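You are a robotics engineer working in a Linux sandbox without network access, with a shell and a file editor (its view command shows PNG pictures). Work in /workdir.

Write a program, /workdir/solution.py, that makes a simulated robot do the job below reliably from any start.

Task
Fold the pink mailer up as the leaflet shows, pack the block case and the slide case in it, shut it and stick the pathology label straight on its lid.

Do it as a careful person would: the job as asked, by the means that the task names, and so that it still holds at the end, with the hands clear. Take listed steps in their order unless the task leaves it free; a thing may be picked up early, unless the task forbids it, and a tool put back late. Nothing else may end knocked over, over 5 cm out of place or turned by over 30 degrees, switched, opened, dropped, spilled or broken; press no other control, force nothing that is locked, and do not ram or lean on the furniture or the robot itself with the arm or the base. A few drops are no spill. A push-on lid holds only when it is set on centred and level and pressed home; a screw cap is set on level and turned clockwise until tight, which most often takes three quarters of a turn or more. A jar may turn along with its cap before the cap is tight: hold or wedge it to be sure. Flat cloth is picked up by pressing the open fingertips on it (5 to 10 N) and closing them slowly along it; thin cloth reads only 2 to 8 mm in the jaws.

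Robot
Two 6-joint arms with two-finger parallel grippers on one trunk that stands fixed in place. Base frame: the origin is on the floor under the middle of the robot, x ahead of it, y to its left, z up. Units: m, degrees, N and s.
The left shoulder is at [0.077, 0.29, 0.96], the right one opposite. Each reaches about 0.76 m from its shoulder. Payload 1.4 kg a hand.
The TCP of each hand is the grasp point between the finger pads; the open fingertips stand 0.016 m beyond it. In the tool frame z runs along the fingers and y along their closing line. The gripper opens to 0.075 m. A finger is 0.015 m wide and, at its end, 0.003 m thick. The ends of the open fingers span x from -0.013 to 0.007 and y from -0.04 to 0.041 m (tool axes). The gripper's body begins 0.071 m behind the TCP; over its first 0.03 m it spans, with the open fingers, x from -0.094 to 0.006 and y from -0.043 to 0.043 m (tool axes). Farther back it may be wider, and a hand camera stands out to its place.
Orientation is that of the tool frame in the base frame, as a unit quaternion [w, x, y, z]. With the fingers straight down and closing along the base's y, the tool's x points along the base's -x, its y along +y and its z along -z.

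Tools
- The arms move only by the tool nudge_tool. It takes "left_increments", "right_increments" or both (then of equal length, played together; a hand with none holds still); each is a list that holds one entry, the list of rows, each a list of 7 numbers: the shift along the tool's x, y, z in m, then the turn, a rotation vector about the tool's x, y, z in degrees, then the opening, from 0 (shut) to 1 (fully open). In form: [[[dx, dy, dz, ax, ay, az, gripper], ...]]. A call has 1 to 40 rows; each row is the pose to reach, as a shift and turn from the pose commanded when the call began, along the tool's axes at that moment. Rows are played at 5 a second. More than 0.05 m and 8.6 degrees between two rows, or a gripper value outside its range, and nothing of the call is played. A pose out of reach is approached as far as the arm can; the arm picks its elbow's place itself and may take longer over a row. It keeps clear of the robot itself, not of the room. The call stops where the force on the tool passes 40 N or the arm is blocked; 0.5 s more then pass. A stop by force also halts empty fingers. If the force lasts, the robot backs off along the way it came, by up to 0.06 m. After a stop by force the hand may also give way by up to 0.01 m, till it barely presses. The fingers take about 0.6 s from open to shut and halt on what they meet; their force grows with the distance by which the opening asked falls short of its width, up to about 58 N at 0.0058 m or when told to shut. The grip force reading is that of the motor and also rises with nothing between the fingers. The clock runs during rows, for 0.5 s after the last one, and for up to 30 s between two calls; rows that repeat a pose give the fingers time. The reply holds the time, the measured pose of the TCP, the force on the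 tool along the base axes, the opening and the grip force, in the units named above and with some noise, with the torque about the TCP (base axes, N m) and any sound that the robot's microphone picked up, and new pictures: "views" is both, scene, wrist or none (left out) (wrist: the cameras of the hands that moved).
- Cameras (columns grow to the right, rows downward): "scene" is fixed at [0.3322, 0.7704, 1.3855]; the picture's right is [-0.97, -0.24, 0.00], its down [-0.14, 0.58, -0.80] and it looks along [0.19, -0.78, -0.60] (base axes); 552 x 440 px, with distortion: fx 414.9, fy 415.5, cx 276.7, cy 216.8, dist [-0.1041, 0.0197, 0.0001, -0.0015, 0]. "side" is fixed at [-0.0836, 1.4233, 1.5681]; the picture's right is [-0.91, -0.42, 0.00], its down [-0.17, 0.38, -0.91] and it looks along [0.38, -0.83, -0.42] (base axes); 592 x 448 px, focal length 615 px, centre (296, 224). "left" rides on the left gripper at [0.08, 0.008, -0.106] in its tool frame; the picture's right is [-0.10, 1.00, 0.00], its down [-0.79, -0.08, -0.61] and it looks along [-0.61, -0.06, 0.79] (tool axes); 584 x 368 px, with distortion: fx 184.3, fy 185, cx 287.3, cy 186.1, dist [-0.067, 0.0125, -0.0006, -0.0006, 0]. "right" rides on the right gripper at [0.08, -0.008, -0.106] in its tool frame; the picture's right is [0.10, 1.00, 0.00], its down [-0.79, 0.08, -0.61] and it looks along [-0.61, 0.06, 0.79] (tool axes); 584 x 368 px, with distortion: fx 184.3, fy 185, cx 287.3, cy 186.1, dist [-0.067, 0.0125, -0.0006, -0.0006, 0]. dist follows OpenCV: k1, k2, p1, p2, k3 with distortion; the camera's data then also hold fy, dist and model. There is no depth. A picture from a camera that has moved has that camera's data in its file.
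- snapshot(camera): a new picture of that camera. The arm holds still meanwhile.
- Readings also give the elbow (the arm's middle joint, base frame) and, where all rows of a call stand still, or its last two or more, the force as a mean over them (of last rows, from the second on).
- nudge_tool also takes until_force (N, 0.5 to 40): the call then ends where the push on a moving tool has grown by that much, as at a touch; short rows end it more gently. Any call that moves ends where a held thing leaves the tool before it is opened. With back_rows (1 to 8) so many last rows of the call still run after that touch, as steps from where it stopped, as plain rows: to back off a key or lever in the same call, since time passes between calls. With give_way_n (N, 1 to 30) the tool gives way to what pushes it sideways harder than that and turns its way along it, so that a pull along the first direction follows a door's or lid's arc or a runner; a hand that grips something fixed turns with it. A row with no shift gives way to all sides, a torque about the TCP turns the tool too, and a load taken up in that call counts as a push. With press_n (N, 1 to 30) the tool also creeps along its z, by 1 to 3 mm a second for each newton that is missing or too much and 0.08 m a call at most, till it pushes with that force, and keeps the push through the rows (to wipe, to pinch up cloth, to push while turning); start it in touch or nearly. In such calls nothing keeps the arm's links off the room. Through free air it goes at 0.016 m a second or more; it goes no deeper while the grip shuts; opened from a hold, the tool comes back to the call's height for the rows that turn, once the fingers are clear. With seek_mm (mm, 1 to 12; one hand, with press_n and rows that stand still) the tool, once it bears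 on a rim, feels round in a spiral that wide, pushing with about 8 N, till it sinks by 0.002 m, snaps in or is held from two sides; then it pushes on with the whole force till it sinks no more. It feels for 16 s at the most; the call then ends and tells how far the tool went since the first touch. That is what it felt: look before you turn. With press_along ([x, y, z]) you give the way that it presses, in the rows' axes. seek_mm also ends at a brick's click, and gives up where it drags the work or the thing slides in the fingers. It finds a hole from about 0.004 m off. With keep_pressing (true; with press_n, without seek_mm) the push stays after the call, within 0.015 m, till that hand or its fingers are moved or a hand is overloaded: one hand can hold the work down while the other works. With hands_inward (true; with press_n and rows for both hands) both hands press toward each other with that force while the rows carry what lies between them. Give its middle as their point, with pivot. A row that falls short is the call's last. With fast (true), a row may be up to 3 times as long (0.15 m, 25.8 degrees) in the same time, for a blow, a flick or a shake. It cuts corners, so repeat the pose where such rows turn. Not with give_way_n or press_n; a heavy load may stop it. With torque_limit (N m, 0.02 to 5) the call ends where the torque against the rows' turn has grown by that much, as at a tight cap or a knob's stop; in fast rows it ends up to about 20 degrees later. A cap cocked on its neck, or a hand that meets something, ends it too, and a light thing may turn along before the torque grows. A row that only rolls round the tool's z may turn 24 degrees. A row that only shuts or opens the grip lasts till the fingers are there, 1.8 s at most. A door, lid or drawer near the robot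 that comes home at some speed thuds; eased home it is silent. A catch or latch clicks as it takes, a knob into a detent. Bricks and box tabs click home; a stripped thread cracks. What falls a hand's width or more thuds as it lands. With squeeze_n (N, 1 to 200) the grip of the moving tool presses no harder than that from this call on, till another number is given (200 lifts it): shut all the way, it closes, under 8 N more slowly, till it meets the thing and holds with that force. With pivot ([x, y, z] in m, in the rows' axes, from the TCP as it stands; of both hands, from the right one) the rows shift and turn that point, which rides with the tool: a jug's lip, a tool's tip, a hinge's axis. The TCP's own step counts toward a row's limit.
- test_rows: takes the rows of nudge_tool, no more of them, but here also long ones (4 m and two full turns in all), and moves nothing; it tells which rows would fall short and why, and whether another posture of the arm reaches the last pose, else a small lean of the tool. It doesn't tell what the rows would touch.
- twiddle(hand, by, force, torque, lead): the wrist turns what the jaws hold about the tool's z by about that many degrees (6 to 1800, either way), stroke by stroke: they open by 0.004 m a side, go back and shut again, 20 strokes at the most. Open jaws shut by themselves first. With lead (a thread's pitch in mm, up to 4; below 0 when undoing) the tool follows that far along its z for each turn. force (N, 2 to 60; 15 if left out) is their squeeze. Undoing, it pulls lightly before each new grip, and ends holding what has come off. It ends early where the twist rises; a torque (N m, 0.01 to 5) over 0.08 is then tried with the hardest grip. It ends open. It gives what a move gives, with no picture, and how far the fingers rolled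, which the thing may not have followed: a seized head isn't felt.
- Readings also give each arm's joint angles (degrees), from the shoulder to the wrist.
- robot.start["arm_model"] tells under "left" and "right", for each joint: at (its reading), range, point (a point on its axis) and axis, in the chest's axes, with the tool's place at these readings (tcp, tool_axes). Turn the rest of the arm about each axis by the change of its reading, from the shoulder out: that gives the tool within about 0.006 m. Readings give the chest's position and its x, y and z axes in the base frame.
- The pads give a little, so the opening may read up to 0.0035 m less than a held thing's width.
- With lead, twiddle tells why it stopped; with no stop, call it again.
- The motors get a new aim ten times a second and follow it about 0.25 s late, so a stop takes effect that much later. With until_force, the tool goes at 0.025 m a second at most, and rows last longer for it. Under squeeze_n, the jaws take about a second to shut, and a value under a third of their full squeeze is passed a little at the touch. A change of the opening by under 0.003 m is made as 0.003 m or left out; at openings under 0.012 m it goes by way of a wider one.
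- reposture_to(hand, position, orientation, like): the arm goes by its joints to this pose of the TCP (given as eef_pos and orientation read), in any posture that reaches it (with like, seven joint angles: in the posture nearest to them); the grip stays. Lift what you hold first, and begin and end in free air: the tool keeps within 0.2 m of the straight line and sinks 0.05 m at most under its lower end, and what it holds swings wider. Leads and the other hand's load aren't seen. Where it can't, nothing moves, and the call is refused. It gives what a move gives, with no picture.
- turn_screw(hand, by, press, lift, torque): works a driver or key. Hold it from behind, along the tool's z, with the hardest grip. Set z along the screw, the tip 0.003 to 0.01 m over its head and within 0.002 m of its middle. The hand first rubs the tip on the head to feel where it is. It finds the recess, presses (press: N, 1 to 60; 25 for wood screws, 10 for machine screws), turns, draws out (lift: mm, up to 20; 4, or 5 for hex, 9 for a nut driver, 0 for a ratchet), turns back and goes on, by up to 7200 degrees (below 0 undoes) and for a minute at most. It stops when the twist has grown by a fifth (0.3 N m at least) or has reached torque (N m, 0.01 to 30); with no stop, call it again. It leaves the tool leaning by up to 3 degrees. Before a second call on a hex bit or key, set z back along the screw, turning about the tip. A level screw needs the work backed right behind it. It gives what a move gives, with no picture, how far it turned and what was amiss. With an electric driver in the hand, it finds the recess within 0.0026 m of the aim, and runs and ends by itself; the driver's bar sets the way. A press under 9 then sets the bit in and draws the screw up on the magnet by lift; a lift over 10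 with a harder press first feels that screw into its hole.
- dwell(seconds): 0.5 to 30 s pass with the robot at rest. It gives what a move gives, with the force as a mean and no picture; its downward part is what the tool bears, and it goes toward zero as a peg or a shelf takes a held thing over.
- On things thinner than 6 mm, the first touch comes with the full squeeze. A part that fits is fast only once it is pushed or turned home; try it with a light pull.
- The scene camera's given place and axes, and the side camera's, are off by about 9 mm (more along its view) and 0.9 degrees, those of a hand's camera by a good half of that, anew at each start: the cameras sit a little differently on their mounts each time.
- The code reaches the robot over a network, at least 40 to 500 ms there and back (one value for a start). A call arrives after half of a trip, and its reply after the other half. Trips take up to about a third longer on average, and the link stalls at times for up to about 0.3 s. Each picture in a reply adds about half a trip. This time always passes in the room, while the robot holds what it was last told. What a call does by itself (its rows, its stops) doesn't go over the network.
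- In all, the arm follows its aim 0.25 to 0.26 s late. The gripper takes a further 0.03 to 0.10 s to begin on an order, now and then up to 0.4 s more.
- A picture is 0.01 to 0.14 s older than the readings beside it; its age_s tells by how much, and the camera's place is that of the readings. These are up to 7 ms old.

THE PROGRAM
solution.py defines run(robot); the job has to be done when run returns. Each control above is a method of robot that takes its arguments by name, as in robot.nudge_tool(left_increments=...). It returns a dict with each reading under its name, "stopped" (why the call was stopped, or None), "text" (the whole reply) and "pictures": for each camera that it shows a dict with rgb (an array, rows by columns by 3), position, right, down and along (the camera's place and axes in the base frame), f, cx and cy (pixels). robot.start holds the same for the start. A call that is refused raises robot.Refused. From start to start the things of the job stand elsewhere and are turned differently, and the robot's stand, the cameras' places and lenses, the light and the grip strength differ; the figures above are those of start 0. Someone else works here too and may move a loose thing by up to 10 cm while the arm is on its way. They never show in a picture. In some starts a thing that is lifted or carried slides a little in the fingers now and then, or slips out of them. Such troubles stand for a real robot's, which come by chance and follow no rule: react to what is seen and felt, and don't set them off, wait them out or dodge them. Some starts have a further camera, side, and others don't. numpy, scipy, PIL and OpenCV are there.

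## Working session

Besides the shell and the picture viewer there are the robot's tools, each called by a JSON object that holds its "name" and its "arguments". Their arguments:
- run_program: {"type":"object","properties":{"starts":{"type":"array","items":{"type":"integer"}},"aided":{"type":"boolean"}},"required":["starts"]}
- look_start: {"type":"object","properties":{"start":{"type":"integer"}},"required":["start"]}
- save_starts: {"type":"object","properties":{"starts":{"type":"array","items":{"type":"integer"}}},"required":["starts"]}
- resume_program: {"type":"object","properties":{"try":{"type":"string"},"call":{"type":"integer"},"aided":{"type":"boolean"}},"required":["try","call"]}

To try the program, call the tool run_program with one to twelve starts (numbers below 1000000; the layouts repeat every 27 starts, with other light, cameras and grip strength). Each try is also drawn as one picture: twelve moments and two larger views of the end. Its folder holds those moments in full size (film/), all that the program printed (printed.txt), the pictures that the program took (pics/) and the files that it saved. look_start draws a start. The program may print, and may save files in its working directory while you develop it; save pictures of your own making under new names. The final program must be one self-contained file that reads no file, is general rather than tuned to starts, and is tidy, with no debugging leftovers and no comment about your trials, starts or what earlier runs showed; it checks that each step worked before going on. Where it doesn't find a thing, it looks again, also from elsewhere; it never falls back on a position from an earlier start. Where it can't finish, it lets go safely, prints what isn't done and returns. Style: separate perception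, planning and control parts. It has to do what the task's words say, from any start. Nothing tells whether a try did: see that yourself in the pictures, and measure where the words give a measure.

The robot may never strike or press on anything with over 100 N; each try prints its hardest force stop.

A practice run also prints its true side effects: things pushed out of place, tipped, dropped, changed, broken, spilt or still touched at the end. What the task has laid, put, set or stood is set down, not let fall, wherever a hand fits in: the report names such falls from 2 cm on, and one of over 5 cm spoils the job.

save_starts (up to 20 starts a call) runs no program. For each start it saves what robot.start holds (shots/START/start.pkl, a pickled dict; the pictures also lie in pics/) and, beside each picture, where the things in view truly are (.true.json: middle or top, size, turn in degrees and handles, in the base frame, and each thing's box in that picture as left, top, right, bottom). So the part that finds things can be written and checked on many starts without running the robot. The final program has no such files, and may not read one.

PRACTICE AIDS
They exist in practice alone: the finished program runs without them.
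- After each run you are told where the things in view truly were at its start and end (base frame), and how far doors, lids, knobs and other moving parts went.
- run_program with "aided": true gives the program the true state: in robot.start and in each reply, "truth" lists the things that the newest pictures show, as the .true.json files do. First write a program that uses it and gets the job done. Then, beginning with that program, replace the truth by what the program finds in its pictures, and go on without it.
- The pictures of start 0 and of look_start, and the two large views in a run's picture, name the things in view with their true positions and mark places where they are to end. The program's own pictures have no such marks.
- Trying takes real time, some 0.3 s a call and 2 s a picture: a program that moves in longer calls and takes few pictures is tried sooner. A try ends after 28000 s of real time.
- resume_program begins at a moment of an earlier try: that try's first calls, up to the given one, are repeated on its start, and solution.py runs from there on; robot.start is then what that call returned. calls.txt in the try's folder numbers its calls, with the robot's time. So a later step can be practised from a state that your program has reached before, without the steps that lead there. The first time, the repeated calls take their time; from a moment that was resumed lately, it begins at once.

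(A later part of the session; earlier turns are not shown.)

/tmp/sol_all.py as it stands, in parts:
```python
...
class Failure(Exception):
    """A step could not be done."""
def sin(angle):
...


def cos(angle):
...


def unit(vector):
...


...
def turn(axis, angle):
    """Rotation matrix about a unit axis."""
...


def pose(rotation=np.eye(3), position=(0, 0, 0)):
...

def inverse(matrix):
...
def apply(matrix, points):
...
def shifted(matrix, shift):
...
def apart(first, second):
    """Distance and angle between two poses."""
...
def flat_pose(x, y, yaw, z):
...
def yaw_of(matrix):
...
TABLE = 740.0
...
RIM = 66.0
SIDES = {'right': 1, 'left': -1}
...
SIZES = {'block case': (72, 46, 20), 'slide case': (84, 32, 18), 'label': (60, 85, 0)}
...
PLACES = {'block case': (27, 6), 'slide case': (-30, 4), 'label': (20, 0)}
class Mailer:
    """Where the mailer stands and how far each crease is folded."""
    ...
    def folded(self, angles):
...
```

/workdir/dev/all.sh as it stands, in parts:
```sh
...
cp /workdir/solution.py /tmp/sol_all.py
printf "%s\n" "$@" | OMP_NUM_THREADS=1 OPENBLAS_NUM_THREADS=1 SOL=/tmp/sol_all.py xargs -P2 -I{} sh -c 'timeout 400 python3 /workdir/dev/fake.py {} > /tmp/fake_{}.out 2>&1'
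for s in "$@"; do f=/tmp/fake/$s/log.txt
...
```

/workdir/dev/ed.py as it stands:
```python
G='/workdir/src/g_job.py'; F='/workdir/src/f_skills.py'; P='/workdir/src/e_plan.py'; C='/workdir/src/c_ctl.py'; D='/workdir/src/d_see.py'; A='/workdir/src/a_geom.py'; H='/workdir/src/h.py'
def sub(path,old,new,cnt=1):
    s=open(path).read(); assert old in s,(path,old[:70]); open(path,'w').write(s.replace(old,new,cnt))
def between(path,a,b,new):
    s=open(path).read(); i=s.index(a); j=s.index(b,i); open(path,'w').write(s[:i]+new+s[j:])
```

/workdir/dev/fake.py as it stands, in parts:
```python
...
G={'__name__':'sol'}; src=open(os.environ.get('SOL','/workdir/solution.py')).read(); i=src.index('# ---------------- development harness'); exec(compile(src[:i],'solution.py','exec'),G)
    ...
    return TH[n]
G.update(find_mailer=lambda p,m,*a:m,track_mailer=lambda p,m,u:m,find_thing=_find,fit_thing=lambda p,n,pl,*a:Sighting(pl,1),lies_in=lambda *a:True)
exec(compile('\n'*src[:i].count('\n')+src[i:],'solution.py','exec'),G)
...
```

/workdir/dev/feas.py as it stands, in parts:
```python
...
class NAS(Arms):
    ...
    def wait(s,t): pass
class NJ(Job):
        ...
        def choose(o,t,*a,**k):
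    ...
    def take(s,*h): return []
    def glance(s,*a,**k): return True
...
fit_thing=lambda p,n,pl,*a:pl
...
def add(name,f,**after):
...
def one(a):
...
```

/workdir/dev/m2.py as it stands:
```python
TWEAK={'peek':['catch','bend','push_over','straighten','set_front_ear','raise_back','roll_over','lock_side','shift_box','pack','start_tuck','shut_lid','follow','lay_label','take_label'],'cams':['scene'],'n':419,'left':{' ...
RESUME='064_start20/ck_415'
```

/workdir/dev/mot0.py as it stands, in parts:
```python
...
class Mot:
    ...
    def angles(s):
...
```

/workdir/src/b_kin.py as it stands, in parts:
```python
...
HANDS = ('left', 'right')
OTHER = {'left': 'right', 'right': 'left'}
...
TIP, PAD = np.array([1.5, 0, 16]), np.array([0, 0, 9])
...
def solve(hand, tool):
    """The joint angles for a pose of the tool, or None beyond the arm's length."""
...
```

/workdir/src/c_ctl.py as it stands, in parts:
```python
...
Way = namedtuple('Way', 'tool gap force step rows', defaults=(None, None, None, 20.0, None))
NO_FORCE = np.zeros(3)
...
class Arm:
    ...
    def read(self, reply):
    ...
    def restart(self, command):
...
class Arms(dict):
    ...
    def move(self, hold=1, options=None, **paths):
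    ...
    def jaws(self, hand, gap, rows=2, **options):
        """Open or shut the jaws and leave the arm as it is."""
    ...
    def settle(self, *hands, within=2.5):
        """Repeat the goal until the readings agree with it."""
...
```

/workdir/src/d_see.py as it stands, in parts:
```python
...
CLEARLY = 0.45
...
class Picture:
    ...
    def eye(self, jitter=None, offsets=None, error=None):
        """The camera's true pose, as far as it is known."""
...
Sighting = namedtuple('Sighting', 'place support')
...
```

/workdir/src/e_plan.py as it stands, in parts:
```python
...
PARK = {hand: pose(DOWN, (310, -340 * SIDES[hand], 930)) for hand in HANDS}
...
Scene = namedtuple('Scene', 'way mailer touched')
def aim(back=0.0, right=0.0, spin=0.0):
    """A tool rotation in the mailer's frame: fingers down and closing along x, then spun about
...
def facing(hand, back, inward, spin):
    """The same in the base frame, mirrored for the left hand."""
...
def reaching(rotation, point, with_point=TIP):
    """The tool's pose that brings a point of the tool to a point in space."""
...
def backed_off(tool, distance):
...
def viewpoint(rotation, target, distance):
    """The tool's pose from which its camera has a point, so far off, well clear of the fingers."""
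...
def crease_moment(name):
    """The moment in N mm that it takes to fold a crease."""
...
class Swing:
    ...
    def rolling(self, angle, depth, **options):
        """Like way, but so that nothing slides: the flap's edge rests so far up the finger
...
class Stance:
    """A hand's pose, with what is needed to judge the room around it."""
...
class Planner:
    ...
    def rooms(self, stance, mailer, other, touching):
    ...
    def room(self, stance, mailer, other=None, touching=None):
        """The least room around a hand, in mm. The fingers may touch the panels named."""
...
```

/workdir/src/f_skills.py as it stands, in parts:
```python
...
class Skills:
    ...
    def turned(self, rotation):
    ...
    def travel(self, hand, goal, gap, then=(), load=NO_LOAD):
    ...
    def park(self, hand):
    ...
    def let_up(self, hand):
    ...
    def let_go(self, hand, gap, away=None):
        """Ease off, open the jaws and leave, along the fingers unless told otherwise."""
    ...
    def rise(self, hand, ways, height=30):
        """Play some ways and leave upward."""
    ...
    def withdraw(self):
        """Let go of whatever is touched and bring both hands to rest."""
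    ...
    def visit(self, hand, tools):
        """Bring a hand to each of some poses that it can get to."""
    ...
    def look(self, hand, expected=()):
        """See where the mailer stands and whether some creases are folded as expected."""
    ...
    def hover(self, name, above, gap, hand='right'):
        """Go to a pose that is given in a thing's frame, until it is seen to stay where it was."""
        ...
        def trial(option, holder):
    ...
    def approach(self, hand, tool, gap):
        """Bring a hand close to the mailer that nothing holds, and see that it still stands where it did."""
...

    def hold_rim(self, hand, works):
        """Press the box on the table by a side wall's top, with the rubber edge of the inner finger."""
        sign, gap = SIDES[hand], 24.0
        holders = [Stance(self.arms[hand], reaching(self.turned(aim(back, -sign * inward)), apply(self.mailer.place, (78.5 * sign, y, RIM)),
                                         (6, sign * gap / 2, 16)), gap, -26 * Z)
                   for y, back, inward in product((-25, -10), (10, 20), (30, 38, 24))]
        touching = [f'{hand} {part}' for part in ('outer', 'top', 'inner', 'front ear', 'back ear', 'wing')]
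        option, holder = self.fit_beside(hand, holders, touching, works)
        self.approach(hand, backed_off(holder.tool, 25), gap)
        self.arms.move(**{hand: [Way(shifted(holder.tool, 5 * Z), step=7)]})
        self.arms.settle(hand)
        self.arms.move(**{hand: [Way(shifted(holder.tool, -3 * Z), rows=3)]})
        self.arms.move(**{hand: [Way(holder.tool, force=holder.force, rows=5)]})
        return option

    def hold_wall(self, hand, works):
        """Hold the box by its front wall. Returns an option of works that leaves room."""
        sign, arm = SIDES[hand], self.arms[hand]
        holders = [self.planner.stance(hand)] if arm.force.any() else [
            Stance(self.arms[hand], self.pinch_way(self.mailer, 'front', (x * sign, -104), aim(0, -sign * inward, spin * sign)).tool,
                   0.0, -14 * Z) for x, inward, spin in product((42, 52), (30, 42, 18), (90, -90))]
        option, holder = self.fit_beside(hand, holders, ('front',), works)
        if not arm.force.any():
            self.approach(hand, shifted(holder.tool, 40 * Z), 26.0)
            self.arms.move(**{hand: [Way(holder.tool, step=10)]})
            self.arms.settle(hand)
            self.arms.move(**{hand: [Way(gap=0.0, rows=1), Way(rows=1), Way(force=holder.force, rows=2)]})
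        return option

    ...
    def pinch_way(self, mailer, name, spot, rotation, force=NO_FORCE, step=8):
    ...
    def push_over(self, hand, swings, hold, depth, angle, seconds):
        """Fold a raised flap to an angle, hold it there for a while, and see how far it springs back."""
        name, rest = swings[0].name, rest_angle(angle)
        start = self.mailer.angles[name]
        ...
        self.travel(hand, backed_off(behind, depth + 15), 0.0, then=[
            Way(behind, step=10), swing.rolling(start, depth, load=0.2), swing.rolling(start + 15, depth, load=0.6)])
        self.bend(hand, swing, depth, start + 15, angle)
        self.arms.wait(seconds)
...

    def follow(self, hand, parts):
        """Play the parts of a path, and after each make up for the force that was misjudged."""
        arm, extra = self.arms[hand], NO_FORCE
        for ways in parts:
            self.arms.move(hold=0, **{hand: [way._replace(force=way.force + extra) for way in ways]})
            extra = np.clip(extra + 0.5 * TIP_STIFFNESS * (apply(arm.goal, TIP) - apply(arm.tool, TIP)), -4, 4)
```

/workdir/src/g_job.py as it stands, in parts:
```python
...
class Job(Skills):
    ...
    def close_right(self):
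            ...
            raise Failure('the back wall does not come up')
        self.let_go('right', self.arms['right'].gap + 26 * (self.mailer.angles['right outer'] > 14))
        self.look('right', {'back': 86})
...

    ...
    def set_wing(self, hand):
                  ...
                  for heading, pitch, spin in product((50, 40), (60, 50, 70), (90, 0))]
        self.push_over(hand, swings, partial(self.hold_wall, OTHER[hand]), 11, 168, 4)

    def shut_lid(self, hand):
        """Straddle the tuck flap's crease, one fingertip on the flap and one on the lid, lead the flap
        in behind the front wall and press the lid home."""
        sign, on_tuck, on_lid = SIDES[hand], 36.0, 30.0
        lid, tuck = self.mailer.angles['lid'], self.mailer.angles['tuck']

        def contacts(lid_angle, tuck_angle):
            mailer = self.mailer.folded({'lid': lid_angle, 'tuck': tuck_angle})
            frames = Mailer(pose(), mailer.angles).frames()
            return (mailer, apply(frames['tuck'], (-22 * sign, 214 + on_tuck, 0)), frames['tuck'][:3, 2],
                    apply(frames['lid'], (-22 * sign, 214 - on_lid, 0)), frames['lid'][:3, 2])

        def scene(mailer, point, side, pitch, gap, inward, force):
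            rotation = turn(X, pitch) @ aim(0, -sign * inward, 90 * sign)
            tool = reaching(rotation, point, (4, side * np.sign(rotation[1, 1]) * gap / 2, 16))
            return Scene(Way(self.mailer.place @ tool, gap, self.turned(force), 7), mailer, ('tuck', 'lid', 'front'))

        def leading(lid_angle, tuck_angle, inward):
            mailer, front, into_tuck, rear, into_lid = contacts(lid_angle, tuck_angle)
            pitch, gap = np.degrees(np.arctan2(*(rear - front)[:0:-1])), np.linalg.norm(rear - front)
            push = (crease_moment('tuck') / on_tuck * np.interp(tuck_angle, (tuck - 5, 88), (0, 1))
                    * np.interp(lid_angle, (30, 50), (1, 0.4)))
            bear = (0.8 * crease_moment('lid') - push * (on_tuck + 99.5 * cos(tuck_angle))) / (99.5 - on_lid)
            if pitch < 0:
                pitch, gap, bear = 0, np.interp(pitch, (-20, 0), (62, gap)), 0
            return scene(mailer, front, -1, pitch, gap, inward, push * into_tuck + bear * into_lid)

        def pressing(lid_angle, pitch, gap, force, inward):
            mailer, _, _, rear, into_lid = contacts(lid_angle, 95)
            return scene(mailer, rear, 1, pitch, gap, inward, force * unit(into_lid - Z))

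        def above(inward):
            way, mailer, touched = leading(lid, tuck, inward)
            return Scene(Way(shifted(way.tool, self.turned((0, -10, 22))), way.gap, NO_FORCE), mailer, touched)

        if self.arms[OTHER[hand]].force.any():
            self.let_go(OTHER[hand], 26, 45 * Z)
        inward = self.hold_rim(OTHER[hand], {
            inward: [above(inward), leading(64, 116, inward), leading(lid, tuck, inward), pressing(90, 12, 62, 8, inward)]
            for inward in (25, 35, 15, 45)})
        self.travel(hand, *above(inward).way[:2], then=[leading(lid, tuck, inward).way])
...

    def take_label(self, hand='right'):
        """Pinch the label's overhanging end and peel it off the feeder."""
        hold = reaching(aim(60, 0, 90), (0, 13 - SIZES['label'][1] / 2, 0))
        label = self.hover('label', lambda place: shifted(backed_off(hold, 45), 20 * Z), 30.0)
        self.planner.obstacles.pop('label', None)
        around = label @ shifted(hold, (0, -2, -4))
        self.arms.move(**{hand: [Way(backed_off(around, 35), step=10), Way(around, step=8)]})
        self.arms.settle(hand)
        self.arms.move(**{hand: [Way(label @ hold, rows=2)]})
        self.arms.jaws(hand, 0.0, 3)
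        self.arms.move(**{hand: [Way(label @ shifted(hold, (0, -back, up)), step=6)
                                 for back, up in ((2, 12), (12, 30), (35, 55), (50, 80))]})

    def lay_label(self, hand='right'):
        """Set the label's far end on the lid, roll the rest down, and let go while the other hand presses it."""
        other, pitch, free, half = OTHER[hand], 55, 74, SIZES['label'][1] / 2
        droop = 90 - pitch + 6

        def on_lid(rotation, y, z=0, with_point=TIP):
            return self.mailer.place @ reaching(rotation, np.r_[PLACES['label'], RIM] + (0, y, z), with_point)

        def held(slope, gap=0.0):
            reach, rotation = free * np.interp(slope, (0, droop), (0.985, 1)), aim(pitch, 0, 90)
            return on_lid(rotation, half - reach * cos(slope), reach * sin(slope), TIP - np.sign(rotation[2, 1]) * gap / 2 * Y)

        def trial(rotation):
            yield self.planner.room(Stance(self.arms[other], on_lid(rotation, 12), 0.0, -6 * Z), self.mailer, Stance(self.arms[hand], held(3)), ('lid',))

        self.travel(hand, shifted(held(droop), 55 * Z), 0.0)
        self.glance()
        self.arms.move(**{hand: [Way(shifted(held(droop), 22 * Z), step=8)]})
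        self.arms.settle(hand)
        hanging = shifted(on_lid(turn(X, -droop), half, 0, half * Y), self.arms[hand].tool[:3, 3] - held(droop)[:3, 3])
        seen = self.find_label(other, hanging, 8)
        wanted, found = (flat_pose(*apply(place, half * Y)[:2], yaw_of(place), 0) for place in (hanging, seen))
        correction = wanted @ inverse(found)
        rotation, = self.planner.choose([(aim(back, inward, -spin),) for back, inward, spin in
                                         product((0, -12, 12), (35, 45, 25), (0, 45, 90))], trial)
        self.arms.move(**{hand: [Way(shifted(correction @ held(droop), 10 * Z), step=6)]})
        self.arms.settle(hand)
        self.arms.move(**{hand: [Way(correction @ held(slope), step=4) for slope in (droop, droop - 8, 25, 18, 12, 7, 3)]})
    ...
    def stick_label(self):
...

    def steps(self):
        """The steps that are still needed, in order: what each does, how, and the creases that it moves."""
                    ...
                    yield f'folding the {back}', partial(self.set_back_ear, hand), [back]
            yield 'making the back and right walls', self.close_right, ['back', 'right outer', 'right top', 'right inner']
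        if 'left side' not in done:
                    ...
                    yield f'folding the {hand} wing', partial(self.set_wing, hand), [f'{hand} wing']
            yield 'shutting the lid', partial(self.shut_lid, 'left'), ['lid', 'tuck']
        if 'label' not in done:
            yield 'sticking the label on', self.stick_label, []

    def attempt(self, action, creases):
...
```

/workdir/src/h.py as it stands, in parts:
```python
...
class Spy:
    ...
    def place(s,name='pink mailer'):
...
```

View /workdir/runs/065_start20/film.png

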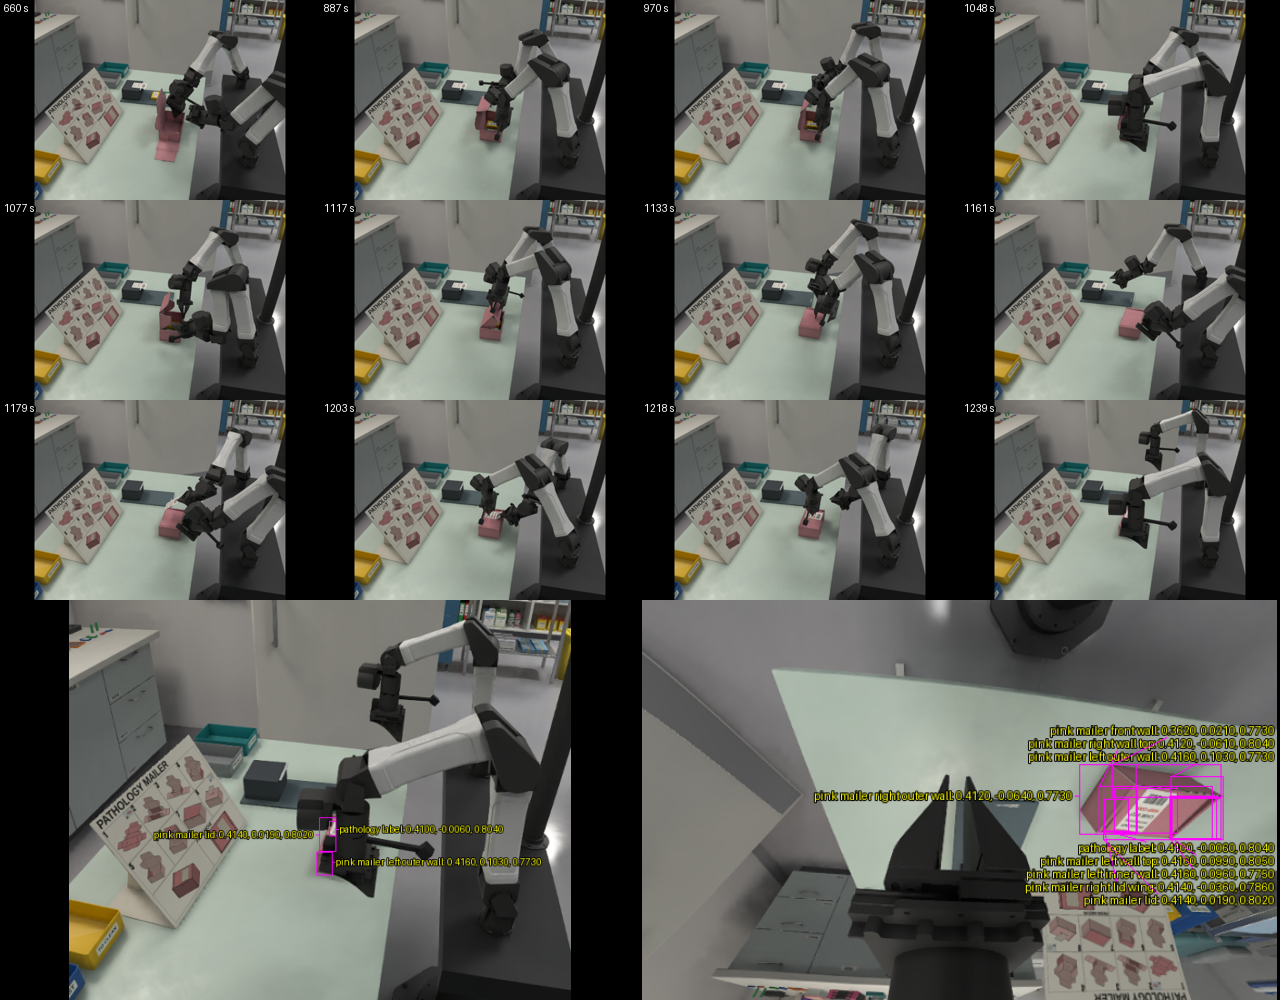

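```bash
cd /workdir
grep -n "PLACES\|wing\|'tuck'\|'lid'" src/a_geom.py; cat dev/feas.py | head -50; cat dev/feas_steps.py
```

```text
135:    add('lid', 'back', (0, 114.5), (0, 1), both_halves([(72.3, 114.5), (72.3, 214)]))
136:    add('tuck', 'lid', (0, 214), (0, 1),
149:        add(f'{side} wing', 'lid', (72.3, 170), (1, 0),
162:PLACES = {'block case': (27, 6), 'slide case': (-30, 4), 'label': (20, 0)}
# feasible places per step:  feas.py [step name part ...]
exec(open('/workdir/dev/lib.py').read())
from multiprocessing import Pool
class NA(Arm):
    def __init__(s,h): s.hand=h; s.offsets=np.zeros(6); s.gap=s.width=0.; s.grip=15; s.felt=NO_FORCE; s.joints=solve(h,PARK[h]); s.restart(PARK[h])
class NAS(Arms):
    def __init__(s): dict.__init__(s,{h:NA(h) for h in HANDS}); s.heard=''; s.worst=99
    def play(s,rows,o):
        for h in rows[0]:
            a=s[h]; a.command=rows[-1][h][0]; a.joints=solve(h,a.goal); a.width=max(a.gap,2)
            s.worst=min(s.worst,3*min(joint_room(h,r[h][0]) for r in rows)+ 3)
        s.heard='click'; return len(rows)
    def wait(s,t): pass
class NJ(Job):
    def __init__(s,place,angles):
        s.arms=NAS(); s.planner=Planner(s.arms); s.mailer=Mailer(place).folded(angles); s.things={}; s.done=set(); s.least=99; s.eyes=s
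        ch=s.planner.choose
        def choose(o,t,*a,**k):
            best=ch(o,t,*a,**k); s.least=min(s.least,min(t(*best))); return best
        s.planner.choose=choose
    def take(s,*h): return []
    def glance(s,*a,**k): return True
    def check_hold(s,*a): pass
    def check_packed(s,*a): pass
    def spot(s,name,hand='right'): return s.things[name]
    def find_label(s,h,p,t): return p
track_mailer=lambda p,m,u:m
fit_thing=lambda p,n,pl,*a:pl
A={}; STEPS=[]
def add(name,f,**after):
    STEPS.append((name,f,dict(A))); A.update({k.replace('_',' '):v for k,v in after.items()})
exec(open('/workdir/dev/feas_steps.py').read())
XS=[int(x) for x in os.environ.get('XS','350 375 400 425 450').split()]; YS=[int(x) for x in os.environ.get('YS','-20 20 60 100 140 175').split()]; YAW=float(os.environ.get('YAW',-90))
def one(a):
    i,x,y=a; name,f,ang=STEPS[i]; j=NJ(flat_pose(x,y,YAW,TABLE),ang)
    j.things={'block case':flat_pose(520,-230,-90,748),'slide case':flat_pose(450,-230,-90,748),'label':flat_pose(620,-230,-90,823)}
    try: f(j); return '%3.0f'%min(j.least,j.arms.worst)
    except Failure as e:
        import traceback; 
        if os.environ.get('WHY'): print(name,x,y,e,[t.name for t in traceback.extract_tb(e.__traceback__)][2:])
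        return '  '+('r' if 'reach' in str(e) else 'w' if 'way' in str(e) else 's' if 'seen' in str(e) else '-')
if __name__=='__main__':
    print(' '*14,' | '.join('x%d'%x+' '*(4*len(YS)-5) for x in XS),' y',YS)
    with Pool(2) as p:
        for i,(name,_,_) in enumerate(STEPS):
            if sys.argv[1:] and not any(w in name for w in sys.argv[1:]): continue
            r=p.map(one,[(i,x,y) for x in XS for y in YS],1)
            print('%-14s'%name,' | '.join(' '.join(r[k:k+len(YS)]) for k in range(0,len(r),len(YS))),flush=True)
add('ear catch',lambda j:j.start_ear('left','front'),left_front_ear=20)
add('start front',lambda j:j.start_front(),front=25)
add('raise front',lambda j:j.push_front(92,1),front=45)
add('straighten',lambda j:j.straighten_ear('left'),front=48,left_front_ear=0)
add('set front',lambda j:j.push_front(150,1),front=86)
for h in HANDS:
    add(h[0]+' front ear',lambda j,h=h:j.set_front_ear(h),**{h+'_front_ear':94})
    add(h[0]+' back catch',lambda j,h=h:j.start_ear(h,'back'),**{h+'_back_ear':17})
    add(h[0]+' back ear',lambda j,h=h:j.set_back_ear(h),**{h+'_back_ear':94})
add('close r',lambda j:j.close_right(),right_outer=51,right_top=49,right_inner=9,back=42,left_back_ear=80)
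add('close r2',lambda j:j.close_right(),right_top=60,right_inner=40)
add('close r3',lambda j:j.close_right(),right_outer=90,right_top=86,right_inner=94,back=88,left_back_ear=80)
add('close l',lambda j:j.close_left(),left_outer=90,left_top=86,left_inner=94,left_back_ear=90)
add('pack block',lambda j:j.pack('block case'))
add('pack slide',lambda j:j.pack('slide case'))
add('tuck',lambda j:j.start_tuck(),tuck=44)
add('r wing',lambda j:j.set_wing('right'),right_wing=96)
add('l wing',lambda j:j.set_wing('left'),left_wing=96)
add('lid',lambda j:j.shut_lid('left'),lid=91,tuck=89)
add('label',lambda j:j.stick_label())
```

```bash
cd /workdir; cat > /tmp/e.py <<'E'
exec(open('/workdir/dev/ed.py').read())
f='/workdir/dev/feas.py'
sub(f,"s.heard=''; s.worst=99","s.clicks=0; s.worst=99")
sub(f,"s.heard='click'; return len(rows)","s.clicks+=1; return len(rows),False")
sub(f,"fit_thing=lambda p,n,pl,*a:pl","fit_thing=lambda p,n,pl,*a:Sighting(pl,1)")
sub(f,"s.joints=solve(h,PARK[h]); s.restart(PARK[h])","s.joints=solve(h,PARK[h]); s.restart(PARK[h]); s.adrift=False")
sub(A,"'block case': (27, 6)","'block case': (23, 6)")
between(G,"    def shut_lid(","    def take_label(",'''    def shut_lid(self, hand):
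        """Straddle the tuck flap's crease, one fingertip on the flap and one on the lid, lead the flap
        in behind the front wall and press the lid home. The other hand holds the box for the first half."""
        sign, on_tuck, on_lid = SIDES[hand], 36.0, 30.0
        lid, tuck = self.mailer.angles['lid'], self.mailer.angles['tuck']

        def contacts(lid_angle, tuck_angle, x):
            mailer = self.mailer.folded({'lid': lid_angle, 'tuck': tuck_angle})
            frames = Mailer(pose(), mailer.angles).frames()
            return (mailer, apply(frames['tuck'], (x * sign, 214 + on_tuck, 0)), frames['tuck'][:3, 2],
                    apply(frames['lid'], (x * sign, 214 - on_lid, 0)), frames['lid'][:3, 2])

        def scene(mailer, point, side, pitch, gap, inward, force):
            rotation = turn(X, pitch) @ aim(0, -sign * inward, 90 * sign)
            tool = reaching(rotation, point, (4, side * np.sign(rotation[1, 1]) * gap / 2, 16))
            return Scene(Way(self.mailer.place @ tool, gap, self.turned(force), 7), mailer, ('tuck', 'lid', 'front'))

        def leading(lid_angle, tuck_angle, inward, x):
            mailer, front, into_tuck, rear, into_lid = contacts(lid_angle, tuck_angle, x)
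            pitch, gap = np.degrees(np.arctan2(*(rear - front)[:0:-1])), np.linalg.norm(rear - front)
            push = (crease_moment('tuck') / on_tuck * np.interp(tuck_angle, (tuck - 5, 88), (0, 1))
                    * np.interp(lid_angle, (30, 50), (1, 0.4)))
            bear = (0.8 * crease_moment('lid') - push * (on_tuck + 99.5 * cos(tuck_angle))) / (99.5 - on_lid)
            if pitch < 0:
                pitch, gap, bear = 0, np.interp(pitch, (-20, 0), (62, gap)), 0
            return scene(mailer, front, -1, pitch, gap, inward, push * into_tuck + bear * into_lid)

        def pressing(lid_angle, pitch, gap, force, inward, x):
            mailer, _, _, rear, into_lid = contacts(lid_angle, 95, x)
            return scene(mailer, rear, 1, pitch, gap, inward, force * unit(into_lid - Z))

        def above(*option):
            way, mailer, touched = leading(lid, tuck, *option)
            return Scene(Way(shifted(way.tool, self.turned((0, -10, 22))), way.gap, NO_FORCE), mailer, touched)

        options = [option for option in product((25, 35, 45), (-10, 10, 25)) if min(self.planner.rooms(
            Stance(self.arms[hand], *leading(65, 117, *option).way[:3]), self.mailer, None, ())[:2]) > 5]
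        option = self.hold_wall(OTHER[hand], {
            option: [leading(46, 117, *option), leading(30, 102, *option), above(*option), leading(lid, tuck, *option)]
            for option in options})
        self.travel(hand, *above(*option).way[:2], then=[leading(lid, tuck, *option).way])
        path = [[(lid + 4, (tuck + 85) / 2), (max(lid + 8, 14), 88)], [(max(lid + 10, 24), 92), (max(lid + 12, 30), 102)],
                [(34, 116)], [(46, 117)], [(57, 117)], [(65, 117)]]
        parts = [[leading(*point, *option).way for point in part] for part in path]
        extra = self.follow(hand, parts[:4])
        self.let_go(OTHER[hand], 14, -70 * self.arms[OTHER[hand]].goal[:3, 2])
        self.follow(hand, parts[4:], extra)
        for point in ((69, 30, 40, 6), (76, 20, 54, 7), (84, 12, 62, 8), (90, 12, 62, 8)):
            self.arms.move(hold=0, **{hand: [pressing(*point, *option).way]})
        self.arms.move(**{hand: [pressing(90, 12, 62, 15, *option).way._replace(rows=3)]})
        self.arms.wait(8)
        self.let_up(hand)
        self.rise(hand, [], 40)
        self.look(hand, {'lid': 91, 'tuck': 89})

''')
sub(F,'''    def follow(self, hand, parts):
        """Play the parts of a path, and after each make up for the force that was misjudged."""
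        arm, extra = self.arms[hand], NO_FORCE
''','''    def follow(self, hand, parts, extra=NO_FORCE):
        """Play the parts of a path, and after each make up for the force that was misjudged. Returns that force."""
        arm = self.arms[hand]
''')
sub(F,"apply(arm.tool, TIP)), -4, 4)\n","apply(arm.tool, TIP)), -4, 4)\n        return extra\n")
between(F,"    def hold_rim(","    def hold_wall(","")
sub(F,"swing.rolling(start, depth, load=0.2), swing","swing.rolling(start, depth, load=0), swing")
sub(G,"OTHER[hand]), 11, 168, 4)","OTHER[hand]), 16, 164, 4)")
E
python3 /tmp/e.py; XS="390 410 440 480" YS="-10 20 60 100" python3 dev/feas.py wing lid pack
```

```text
               x390            | x410            | x440            | x480             y [-10, 20, 60, 100]
pack block       9   9   9   9 |   9   9   9   9 |   9   9   9   9 |   9   9   9   9
pack slide       6   6   6   6 |   6   6   6   6 |   6   6   6   6 |   6   6   6   r
r wing          19  15  10   8 |  19  15  10   8 |  20  16  11   8 |  20  18  13  10
l wing          12  12   6   5 |  12  12   7   5 |  12  12   9   5 |  12  12  10   6
lid              0   -   -   - |   0   -   -   - |   0   0   -   - |   -   0   -   -
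```

```bash
cd /workdir; cat > dev/t2.py <<'E'
import sys; sys.argv=['x']
exec(open('/workdir/dev/feas.py').read().split("if __name__")[0])
i=[s[0] for s in STEPS].index('lid')
def run(x,y):
    j=NJ(flat_pose(x,y,-90,TABLE),STEPS[i][2])
    def hw(hand,works):
        sign=SIDES[hand]; H={}
        for xx,inw,spin in product((52,62),(30,42,52),(90,-90)):
            H['f',xx,inw,spin]=Stance(j.arms[hand],j.pinch_way(j.mailer,'front',(xx*sign,-104),aim(0,-sign*inw,spin*sign)).tool,0.,-14*Z)
        for yy,back,inw,spin in product((-30,-10),(0,25,45,-20),(0,8),(0,180)):
            H['s',yy,back,inw,spin]=Stance(j.arms[hand],reaching(j.turned(aim(back,-sign*inw,spin)),apply(j.mailer.place,(80*sign,yy,54)),PAD),0.,-14*Z)
        out=[]
        for k,h in H.items():
            best=max((( [round(min(j.planner.room(Stance(j.arms[OTHER[hand]],*s.way[:3]),s.mailer,h,s.touched),j.planner.room(h,s.mailer,Stance(j.arms[OTHER[hand]],*s.way[:3]),('front','right outer','right top','right inner','right front ear')))) for s in sc],o) for o,sc in works.items()),key=lambda r:min(r[0]))
            out.append((min(best[0]),k,best))
        for o in sorted(out,key=lambda o:-o[0])[:7]: print(x,y,o)
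        raise Failure('x')
    j.hold_wall=hw
    try: j.shut_lid('left')
    except Failure: pass
run(410,20); run(440,60)
E
python3 dev/t2.py
```

```text
410 20 (10, ('f', 62, 52, 90), ([10, 10, 17, 17], (25, 10)))
410 20 (5, ('f', 62, 42, -90), ([5, 5, 5, 5], (25, 10)))
410 20 (3, ('f', 52, 52, 90), ([3, 3, 13, 13], (25, 10)))
410 20 (3, ('f', 62, 42, 90), ([3, 3, 13, 13], (25, 10)))
410 20 (3, ('f', 62, 52, -90), ([3, 3, 3, 3], (25, -10)))
410 20 (2, ('f', 62, 30, -90), ([2, 2, 2, 2], (35, 10)))
410 20 (1, ('s', -10, 45, 8, 0), ([1, 3, 9, 9], (25, 25)))
440 60 (13, ('s', -30, 45, 8, 0), ([13, 13, 20, 20], (45, 25)))
440 60 (10, ('f', 62, 52, 90), ([10, 10, 12, 17], (25, 25)))
440 60 (3, ('f', 52, 52, 90), ([3, 3, 6, 13], (25, 10)))
440 60 (3, ('f', 62, 42, 90), ([3, 3, 6, 13], (25, 10)))
440 60 (1, ('s', -30, 45, 0, 0), ([2, 1, 20, 20], (35, 25)))
440 60 (1, ('s', -10, 45, 8, 0), ([1, 2, 12, 14], (25, 25)))
440 60 (0, ('s', -10, 45, 0, 0), ([0, 0, 12, 12], (45, 10)))
```

```bash
cd /workdir; cat > /tmp/e.py <<'E'
exec(open('/workdir/dev/ed.py').read())
between(G,"    def shut_lid(","    def take_label(",'''    def shut_lid(self):
        """Straddle the tuck flap's crease, one fingertip on the flap and one on the lid, lead the flap
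        in behind the front wall and press the lid home. The push is downward, so the box stays put."""
        on_tuck, on_lid = 36.0, 30.0
        lid, tuck = self.mailer.angles['lid'], self.mailer.angles['tuck']

        def contacts(lid_angle, tuck_angle):
            mailer = self.mailer.folded({'lid': lid_angle, 'tuck': tuck_angle})
            frames = Mailer(pose(), mailer.angles).frames()
            return (mailer, apply(frames['tuck'], (0, 214 + on_tuck, 0)), frames['tuck'][:3, 2],
                    apply(frames['lid'], (0, 214 - on_lid, 0)), frames['lid'][:3, 2])

        def scene(mailer, point, side, pitch, gap, force, hand, inward):
            rotation = turn(X, pitch) @ aim(0, -SIDES[hand] * inward, 90 * SIDES[hand])
            tool = reaching(rotation, point, (4, side * np.sign(rotation[1, 1]) * gap / 2, 16))
            return Scene(Way(self.mailer.place @ tool, gap, self.turned(force), 7), mailer, ('tuck', 'lid', 'front'))

        def leading(lid_angle, tuck_angle, *option):
            mailer, front, into_tuck, rear, into_lid = contacts(lid_angle, tuck_angle)
            pitch, gap = np.degrees(np.arctan2(*(rear - front)[:0:-1])), np.linalg.norm(rear - front)
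            push = (crease_moment('tuck') / on_tuck * np.interp(tuck_angle, (tuck - 5, 88), (0, 1))
                    * np.interp(lid_angle, (30, 50), (1, 0.4)))
            bear = (0.8 * crease_moment('lid') - push * (on_tuck + 99.5 * cos(tuck_angle))) / (99.5 - on_lid)
            if pitch < 0:
                pitch, gap, bear = 0, np.interp(pitch, (-20, 0), (62, gap)), 0
            return scene(mailer, front, -1, pitch, gap, push * into_tuck + bear * into_lid, *option)

        def pressing(lid_angle, pitch, gap, force, *option):
            mailer, _, _, rear, into_lid = contacts(lid_angle, 95)
            return scene(mailer, rear, 1, pitch, gap, force * unit(into_lid - 3 * Z), *option)

        def above(*option):
            way, mailer, touched = leading(lid, tuck, *option)
            return Scene(Way(shifted(way.tool, self.turned((0, -10, 22))), way.gap, NO_FORCE), mailer, touched)

        self.withdraw()
        hand, _ = option = self.planner.choose(product(HANDS, (25, 15, 35, 45)), lambda *option: self.planner.trial(option[0], (
            leading(64, 116, *option), above(*option), leading(lid, tuck, *option), pressing(90, 12, 62, 8, *option))))
        self.approach(hand, *above(*option).way[:2])
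        path = [[(lid, tuck), (lid + 4, (tuck + 85) / 2), (max(lid + 8, 14), 88)], [(max(lid + 10, 24), 92), (max(lid + 12, 30), 102)],
                [(34, 116)], [(46, 117)], [(57, 117)], [(65, 117)]]
        self.follow(hand, [[leading(*point, *option).way for point in part] for part in path])
        for point in ((69, 30, 40, 6), (76, 20, 54, 7), (84, 12, 62, 8), (90, 12, 62, 8)):
            self.arms.move(hold=0, **{hand: [pressing(*point, *option).way]})
        self.arms.move(**{hand: [pressing(90, 12, 62, 15, *option).way._replace(rows=3)]})
        self.arms.wait(8)
        self.let_up(hand)
        self.rise(hand, [], 40)
        self.look(hand, {'lid': 91, 'tuck': 89})

''')
sub(G,"partial(self.shut_lid, 'left')","self.shut_lid")
sub('/workdir/dev/feas_steps.py',"j.shut_lid('left')","j.shut_lid()")
sub(F,'''    def follow(self, hand, parts, extra=NO_FORCE):
        """Play the parts of a path, and after each make up for the force that was misjudged. Returns that force."""
        arm = self.arms[hand]
''','''    def follow(self, hand, parts):
        """Play the parts of a path, and after each make up for the force that was misjudged."""
        arm, extra = self.arms[hand], NO_FORCE
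''')
sub(F,"        return extra\n","")
E
python3 /tmp/e.py; XS="390 410 440 480" YS="-10 20 60 100" python3 dev/feas.py lid; sed -i "s/'n':419,'left':{'adrift':True},'right':{'adrift':True}/'n':469/; s/064_start20\/ck_415/065_start20\/ck_467/" dev/m2.py; ./mk dev/m2.py; timeout 300 python3 dev/fake.py 20; grep -v "^   [0-9]" /tmp/fake/20/log.txt | cut -c1-150| grep -v "SEE\|true" | tail; sed -n '465,469p' runs/065_start20/calls.txt
```

```text
               x390            | x410            | x440            | x480             y [-10, 20, 60, 100]
pack slide       6   6   6   6 |   6   6   6   6 |   6   6   6   6 |   6   6   6   r
lid             20  20  15  19 |  20  20  20  10 |  20  20  20  15 |   -   -  20  20
   choose 5 fit_beside<hold_wall<push_over 12 [] [154. 114.  14.   5.  94.  21.  35. 257. 239.]
== folding the left wing | call 489 32s
   choose 7 fit_beside<hold_wall<push_over 144 [] [164. 102.  20.  50.  66.   7.  23. 213. 240.]
== shutting the lid | call 516 76s
   choose 20 shut_lid 1 ['left', 25] [111.  69.  20.  50. 111.  39.  83. 239. 239.]
== sticking the label on | call 551 123s
 THING#None label 0.00 [664.0 -231.0 823.0]-87.0 err[0.0 0.0 0.0]0.0
 HELD#None label 1.00 [0.0 0.0 0.0]-0.0
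   choose 20 lay_label<stick_label 3 ['.'] [179. 184.  20.  26. 101.  40.  77. 183.]
== end call 588 189s M(389 33 1|-87 t0) Tk=50? RBE=89?
465 900.9 s nudge_tool
466 901.2 s snapshot
467 901.7 s snapshot
468 908.5 s nudge_tool
469 908.9 s snapshot
```

```bash
cd /workdir; cat > /tmp/e.py <<'E'
exec(open('/workdir/dev/ed.py').read())
sub(A,"'label': (20, 0)","'label': (20, 2)")
between(G,"    def take_label(","    def steps(",'''    def take_label(self, hand='right'):
        """Pinch the label's overhanging end and peel it off the feeder."""
        hold = reaching(aim(60, 0, 90), (0, 13 - SIZES['label'][1] / 2, 0))
        label = self.hover('label', lambda place: shifted(backed_off(hold, 45), 20 * Z), 30.0)
        self.planner.obstacles.pop('label', None)
        around = label @ shifted(hold, (0, -2, -4))
        self.arms.move(**{hand: [Way(backed_off(around, 35), step=10), Way(around, step=8)]})
        self.arms.settle(hand)
        self.arms.move(**{hand: [Way(label @ hold, rows=2)]})
        self.arms.jaws(hand, 0.0, 3)
        self.arms.move(**{hand: [Way(label @ shifted(hold, (0, -back, up)), step=6)
                                 for back, up in ((2, 12), (12, 30), (35, 55), (50, 80))]})
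        if fit_thing(self.eyes.take(hand), 'label', label).support < CLEARLY + 0.1:
            self.done.add('label taken')

    def on_lid(self, rotation, y, z=0, with_point=TIP):
        """The pose that brings a point of the tool over the middle line of the label's place."""
        return self.mailer.place @ reaching(rotation, np.r_[PLACES['label'], RIM] + (0, y, z), with_point)

    def presser(self, hand, beside):
        """A way to hold the fingers that press on the label."""
        def trial(rotation):
            yield self.planner.room(Stance(self.arms[hand], self.on_lid(rotation, 12), 0.0, -6 * Z), self.mailer, beside, ('lid',))

        return self.planner.choose([(aim(back, inward, -spin),) for back, inward, spin in
                                    product((0, -12, 12), (35, 45, 25), (0, 45, 90))], trial)[0]

    def lay_label(self, hand='right'):
        """Set the label's far end on the lid, roll the rest down, and let go while the other hand presses it."""
        other, pitch, free, half = OTHER[hand], 55, 74, SIZES['label'][1] / 2
        droop = 90 - pitch + 6

        def held(slope, gap=0.0):
            reach, rotation = free * np.interp(slope, (0, droop), (0.985, 1)), aim(pitch, 0, 90)
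            return self.on_lid(rotation, half - reach * cos(slope), reach * sin(slope), TIP - np.sign(rotation[2, 1]) * gap / 2 * Y)

        self.travel(hand, shifted(held(droop), 55 * Z), 0.0)
        if not self.glance():
            self.look(other)
        self.arms.move(**{hand: [Way(shifted(held(droop), 55 * Z), step=8), Way(shifted(held(droop), 22 * Z), step=8)]})
        self.arms.settle(hand)
        hanging = shifted(self.on_lid(turn(X, -droop), half, 0, half * Y), self.arms[hand].tool[:3, 3] - held(droop)[:3, 3])
        seen = self.find_label(other, hanging, 8)
        wanted, found = (flat_pose(*apply(place, half * Y)[:2], yaw_of(place), 0) for place in (hanging, seen))
        correction = wanted @ inverse(found)
        rotation = self.presser(other, Stance(self.arms[hand], held(3)))
        self.arms.move(**{hand: [Way(shifted(correction @ held(droop), 10 * Z), step=6)]})
        self.arms.settle(hand)
        self.done.add('label laid')
        self.arms.move(**{hand: [Way(correction @ held(slope), step=4) for slope in (droop, droop - 8, 25, 18, 12, 7, 3)]})
        self.travel(other, self.on_lid(rotation, 22, 25), 0.0, then=[Way(self.on_lid(rotation, 22), step=7), Way(force=-6 * Z, rows=2)])
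        self.arms.move(**{hand: [Way(correction @ held(3, 12), 12.0, rows=3)] + [
            Way(shifted(correction @ held(3, 12), self.turned(shift)), step=step)
            for shift, step in (((0, -20, 0), 4), ((0, -40, 20), 6), ((90, -40, 40), 20))]})
        self.let_up(other)

    def press_label(self, hand='left'):
        """Dab the label down from end to end, and see how it lies."""
        self.park(OTHER[hand])
        rotation = self.presser(hand, None)
        self.travel(hand, self.on_lid(rotation, 34, 25), 0.0)
        for y in (34, 17, 0, -17, -34):
            self.arms.move(**{hand: [Way(self.on_lid(rotation, y, 16)), Way(self.on_lid(rotation, y), step=6), Way(force=-6 * Z, rows=2),
                                     Way(rows=2), Way(force=NO_FORCE, rows=1), Way(self.on_lid(rotation, y, 22))]})
        self.look(hand)
        wanted = self.on_lid(np.eye(3), 0, 0, np.zeros(3))
        offset, slant = apart(self.find_label(hand, wanted, 1), wanted)
        self.done.add('label pressed')
        if offset > 15 or slant > 7:
            print(f'The label lies {offset:.0f} mm and {slant:.0f} degrees off its place.')

    def find_label(self, hand, place, tilt):
        """The label's pose near an expected one."""
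        for _ in self.visit(hand, [viewpoint(facing(hand, *view), place[:3, 3], 240) for view in
                                   ((0, 30, 90), (-10, 40, 90), (0, 45, 45), (10, 20, 90))]):
            seen = fit_thing(self.eyes.take(hand), 'label', place, tilt)
            if seen.support > CLEARLY:
                return seen.place
        raise Failure('the label is not where it should be')

''')
sub(G,'''        if 'label' not in done:
            yield 'sticking the label on', self.stick_label, []
''','''        for result, name, action in (('label taken', 'peeling the label off', self.take_label),
                                     ('label laid', 'laying the label on the lid', self.lay_label),
                                     ('label pressed', 'pressing the label down', self.press_label)):
            if result not in done:
                yield name, action, []
''')
sub('/workdir/dev/feas_steps.py',"j.stick_label()","(j.take_label(),j.lay_label(),j.press_label())")
sub('/workdir/dev/fake.py',"Sighting(pl,1)","Sighting(pl,1-('take_label' in G['caller']()))")
sub('/workdir/dev/feas.py',"def take(s,*h): return []","def take(s,*h): return []\n    def look(s,h,e=()): s.mailer=s.mailer.folded(dict(e))")
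E
python3 /tmp/e.py; ./mk dev/m2.py; timeout 300 python3 dev/fake.py 20; grep -v "^   [0-9]" /tmp/fake/20/log.txt | cut -c1-150| grep -v "SEE\|true" | tail -12
```

```text
== shutting the lid | call 516 76s
   choose 20 shut_lid 1 ['left', 25] [111.  69.  20.  50. 111.  39.  83. 239. 239.]
== peeling the label off | call 551 123s
 THING#None label 0.00 [664.0 -231.0 823.0]-87.0 err[0.0 0.0 0.0]0.0
 HELD#None label 0.00 [0.0 0.0 0.0]0.0
== laying the label on the lid | call 560 136s
 HELD#None label 1.00 [0.0 0.0 0.0]-0.0
   choose 20 presser<lay_label 3 ['.'] [178. 186.  20.  26. 101.  40.  73. 183.]
== pressing the label down | call 575 164s
   choose 20 presser<press_label 1 ['.'] [171. 145.  20.  50. 103.  37.  44. 217.]
 HELD#None label 1.00 [0.0 0.0 0.0]-0.0
== end call 587 202s M(389 33 1|-87 t0) Tk=50? RBE=89?
```

{"name": "resume_program", "arguments": {"try": "065_start20", "call": 467, "aided": true}}

```text
start 20: the program ran to its end; ended at 1293 s after 242 calls; force stops 0; side effects: none; picture: runs/066_start20/film.png
truly, at the start (base frame, m): pink mailer middle [0.389, 0.033, 0.741], turned -87.0 degrees; block case middle [0.563, -0.236, 0.758], turned -87.0 degrees; pink mailer inside top [0.393, 0.034, 0.743], turned -87.0 degrees; slide case middle [0.491, -0.24, 0.757], turned -87.0 degrees; pathology label middle [0.664, -0.231, 0.823], turned -87.0 degrees; pink mailer front wall middle [0.306, 0.029, 0.741], turned to 0.0 degrees (shut 90.0, open 0.0); pink mailer left front ear middle [0.303, 0.132, 0.741], turned to -0.0 degrees (shut 90.0, open 0.0); pink mailer right front ear middle [0.312, -0.073, 0.741], turned to -0.0 degrees (shut 90.0, open 0.0); pink mailer left outer wall middle [0.384, 0.148, 0.741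], turned to -0.0 degrees (shut 90.0, open 0.0); pink mailer right outer wall middle [0.395, -0.081, 0.741], turned to -0.0 degrees (shut 90.0, open 0.0); pink mailer right inner wall middle [0.398, -0.15, 0.741], turned to -0.0 degrees (shut 90.0, open 0.0); pink mailer left wall top middle [0.382, 0.183, 0.741], turned to -0.0 degrees (shut 90.0, open 0.0); pink mailer right wall top middle [0.396, -0.116, 0.741], turned to -0.0 degrees (shut 90.0, open 0.0); pink mailer back wall middle [0.472, 0.037, 0.741], turned to -0.0 degrees (shut 90.0, open 0.0); pink mailer left inner wall middle [0.38, 0.217, 0.741], turned to -0.0 degrees (shut 90.0, open 0.0); pink mailer left back ear middle [0.466, 0.14, 0.741], turned to 0.0 degrees (shut 90.0, open 0.0)
truly, at the end (base frame, m): pink mailer middle [0.615, 0.037, 0.741], turned -78.0 degrees; block case middle [0.61, 0.001, 0.753], turned -169.0 degrees; pink mailer inside top [0.619, 0.038, 0.743], turned -78.0 degrees; slide case middle [0.601, 0.069, 0.752], turned -168.0 degrees; pathology label middle [0.664, -0.231, 0.823], turned -87.0 degrees; dispatch board middle [0.614, -0.233, 0.744], turned -87.0 degrees; pink mailer left wall top middle [0.599, 0.115, 0.805], turned to 81.9 degrees (shut 90.0, open 0.0); pink mailer left lid wing middle [0.597, 0.103, 0.814], turned to 99.1 degrees (shut 90.0, open 0.0); pink mailer left outer wall middle [0.598, 0.119, 0.773], turned to 89.6 degrees (shut 90.0, open 0.0); pink mailer left inner wall middle [0.599, 0.112, 0.775], turned to 97.4 degrees (shut 90.0, open 0.0); pink mailer tuck flap middle [0.557, 0.025, 0.857], turned to 44.1 degrees (shut 90.0, open 0.0); pink mailer front wall middle [0.565, 0.026, 0.773], turned to 90.8 degrees (shut 90.0, open 0.0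); label feeder middle [0.704, -0.229, 0.785], turned -87.0 degrees; pink mailer lid middle [0.624, 0.039, 0.833], turned to 54.1 degrees (shut 90.0, open 0.0)
truly, parts that move: pink mailer front wall turns from 90 (shut) to 0 (open) degrees: 0 at the start, 0 to 91.2 on the way, 90.8 at the end; pink mailer left front ear turns from 90 (shut) to 0 (open) degrees: -0 at the start, -0 to 89.5 on the way, 89.5 at the end; pink mailer right front ear turns from 90 (shut) to 0 (open) degrees: -0 at the start, -0 to 89.5 on the way, 89.5 at the end; pink mailer left outer wall turns from 90 (shut) to 0 (open) degrees: -0 at the start, -0 to 89.6 on the way, 89.6 at the end; pink mailer right outer wall turns from 90 (shut) to 0 (open) degrees: -0 at the start, -0 to 89.6 on the way, 89.6 at the end; pink mailer right inner wall turns from 90 (shut) to 0 (open) degrees: -0 at the start, -0 to 97 on the way, 96.9 at the end; pink mailer left wall top turns from 90 (shut) to 0 (open) degrees: -0 at the start, -0 to 81.9 on the way, 81.9 at the end; pink mailer right wall top turns from 90 (shut) to 0 (open) degrees: -0 at the start, -0 to 82.4 on the way, 82.4 at the end
Stopped: shutting the lid did not work. Not done: shutting the lid, peeling the label off, laying the label on the lid, pressing the label down.
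```

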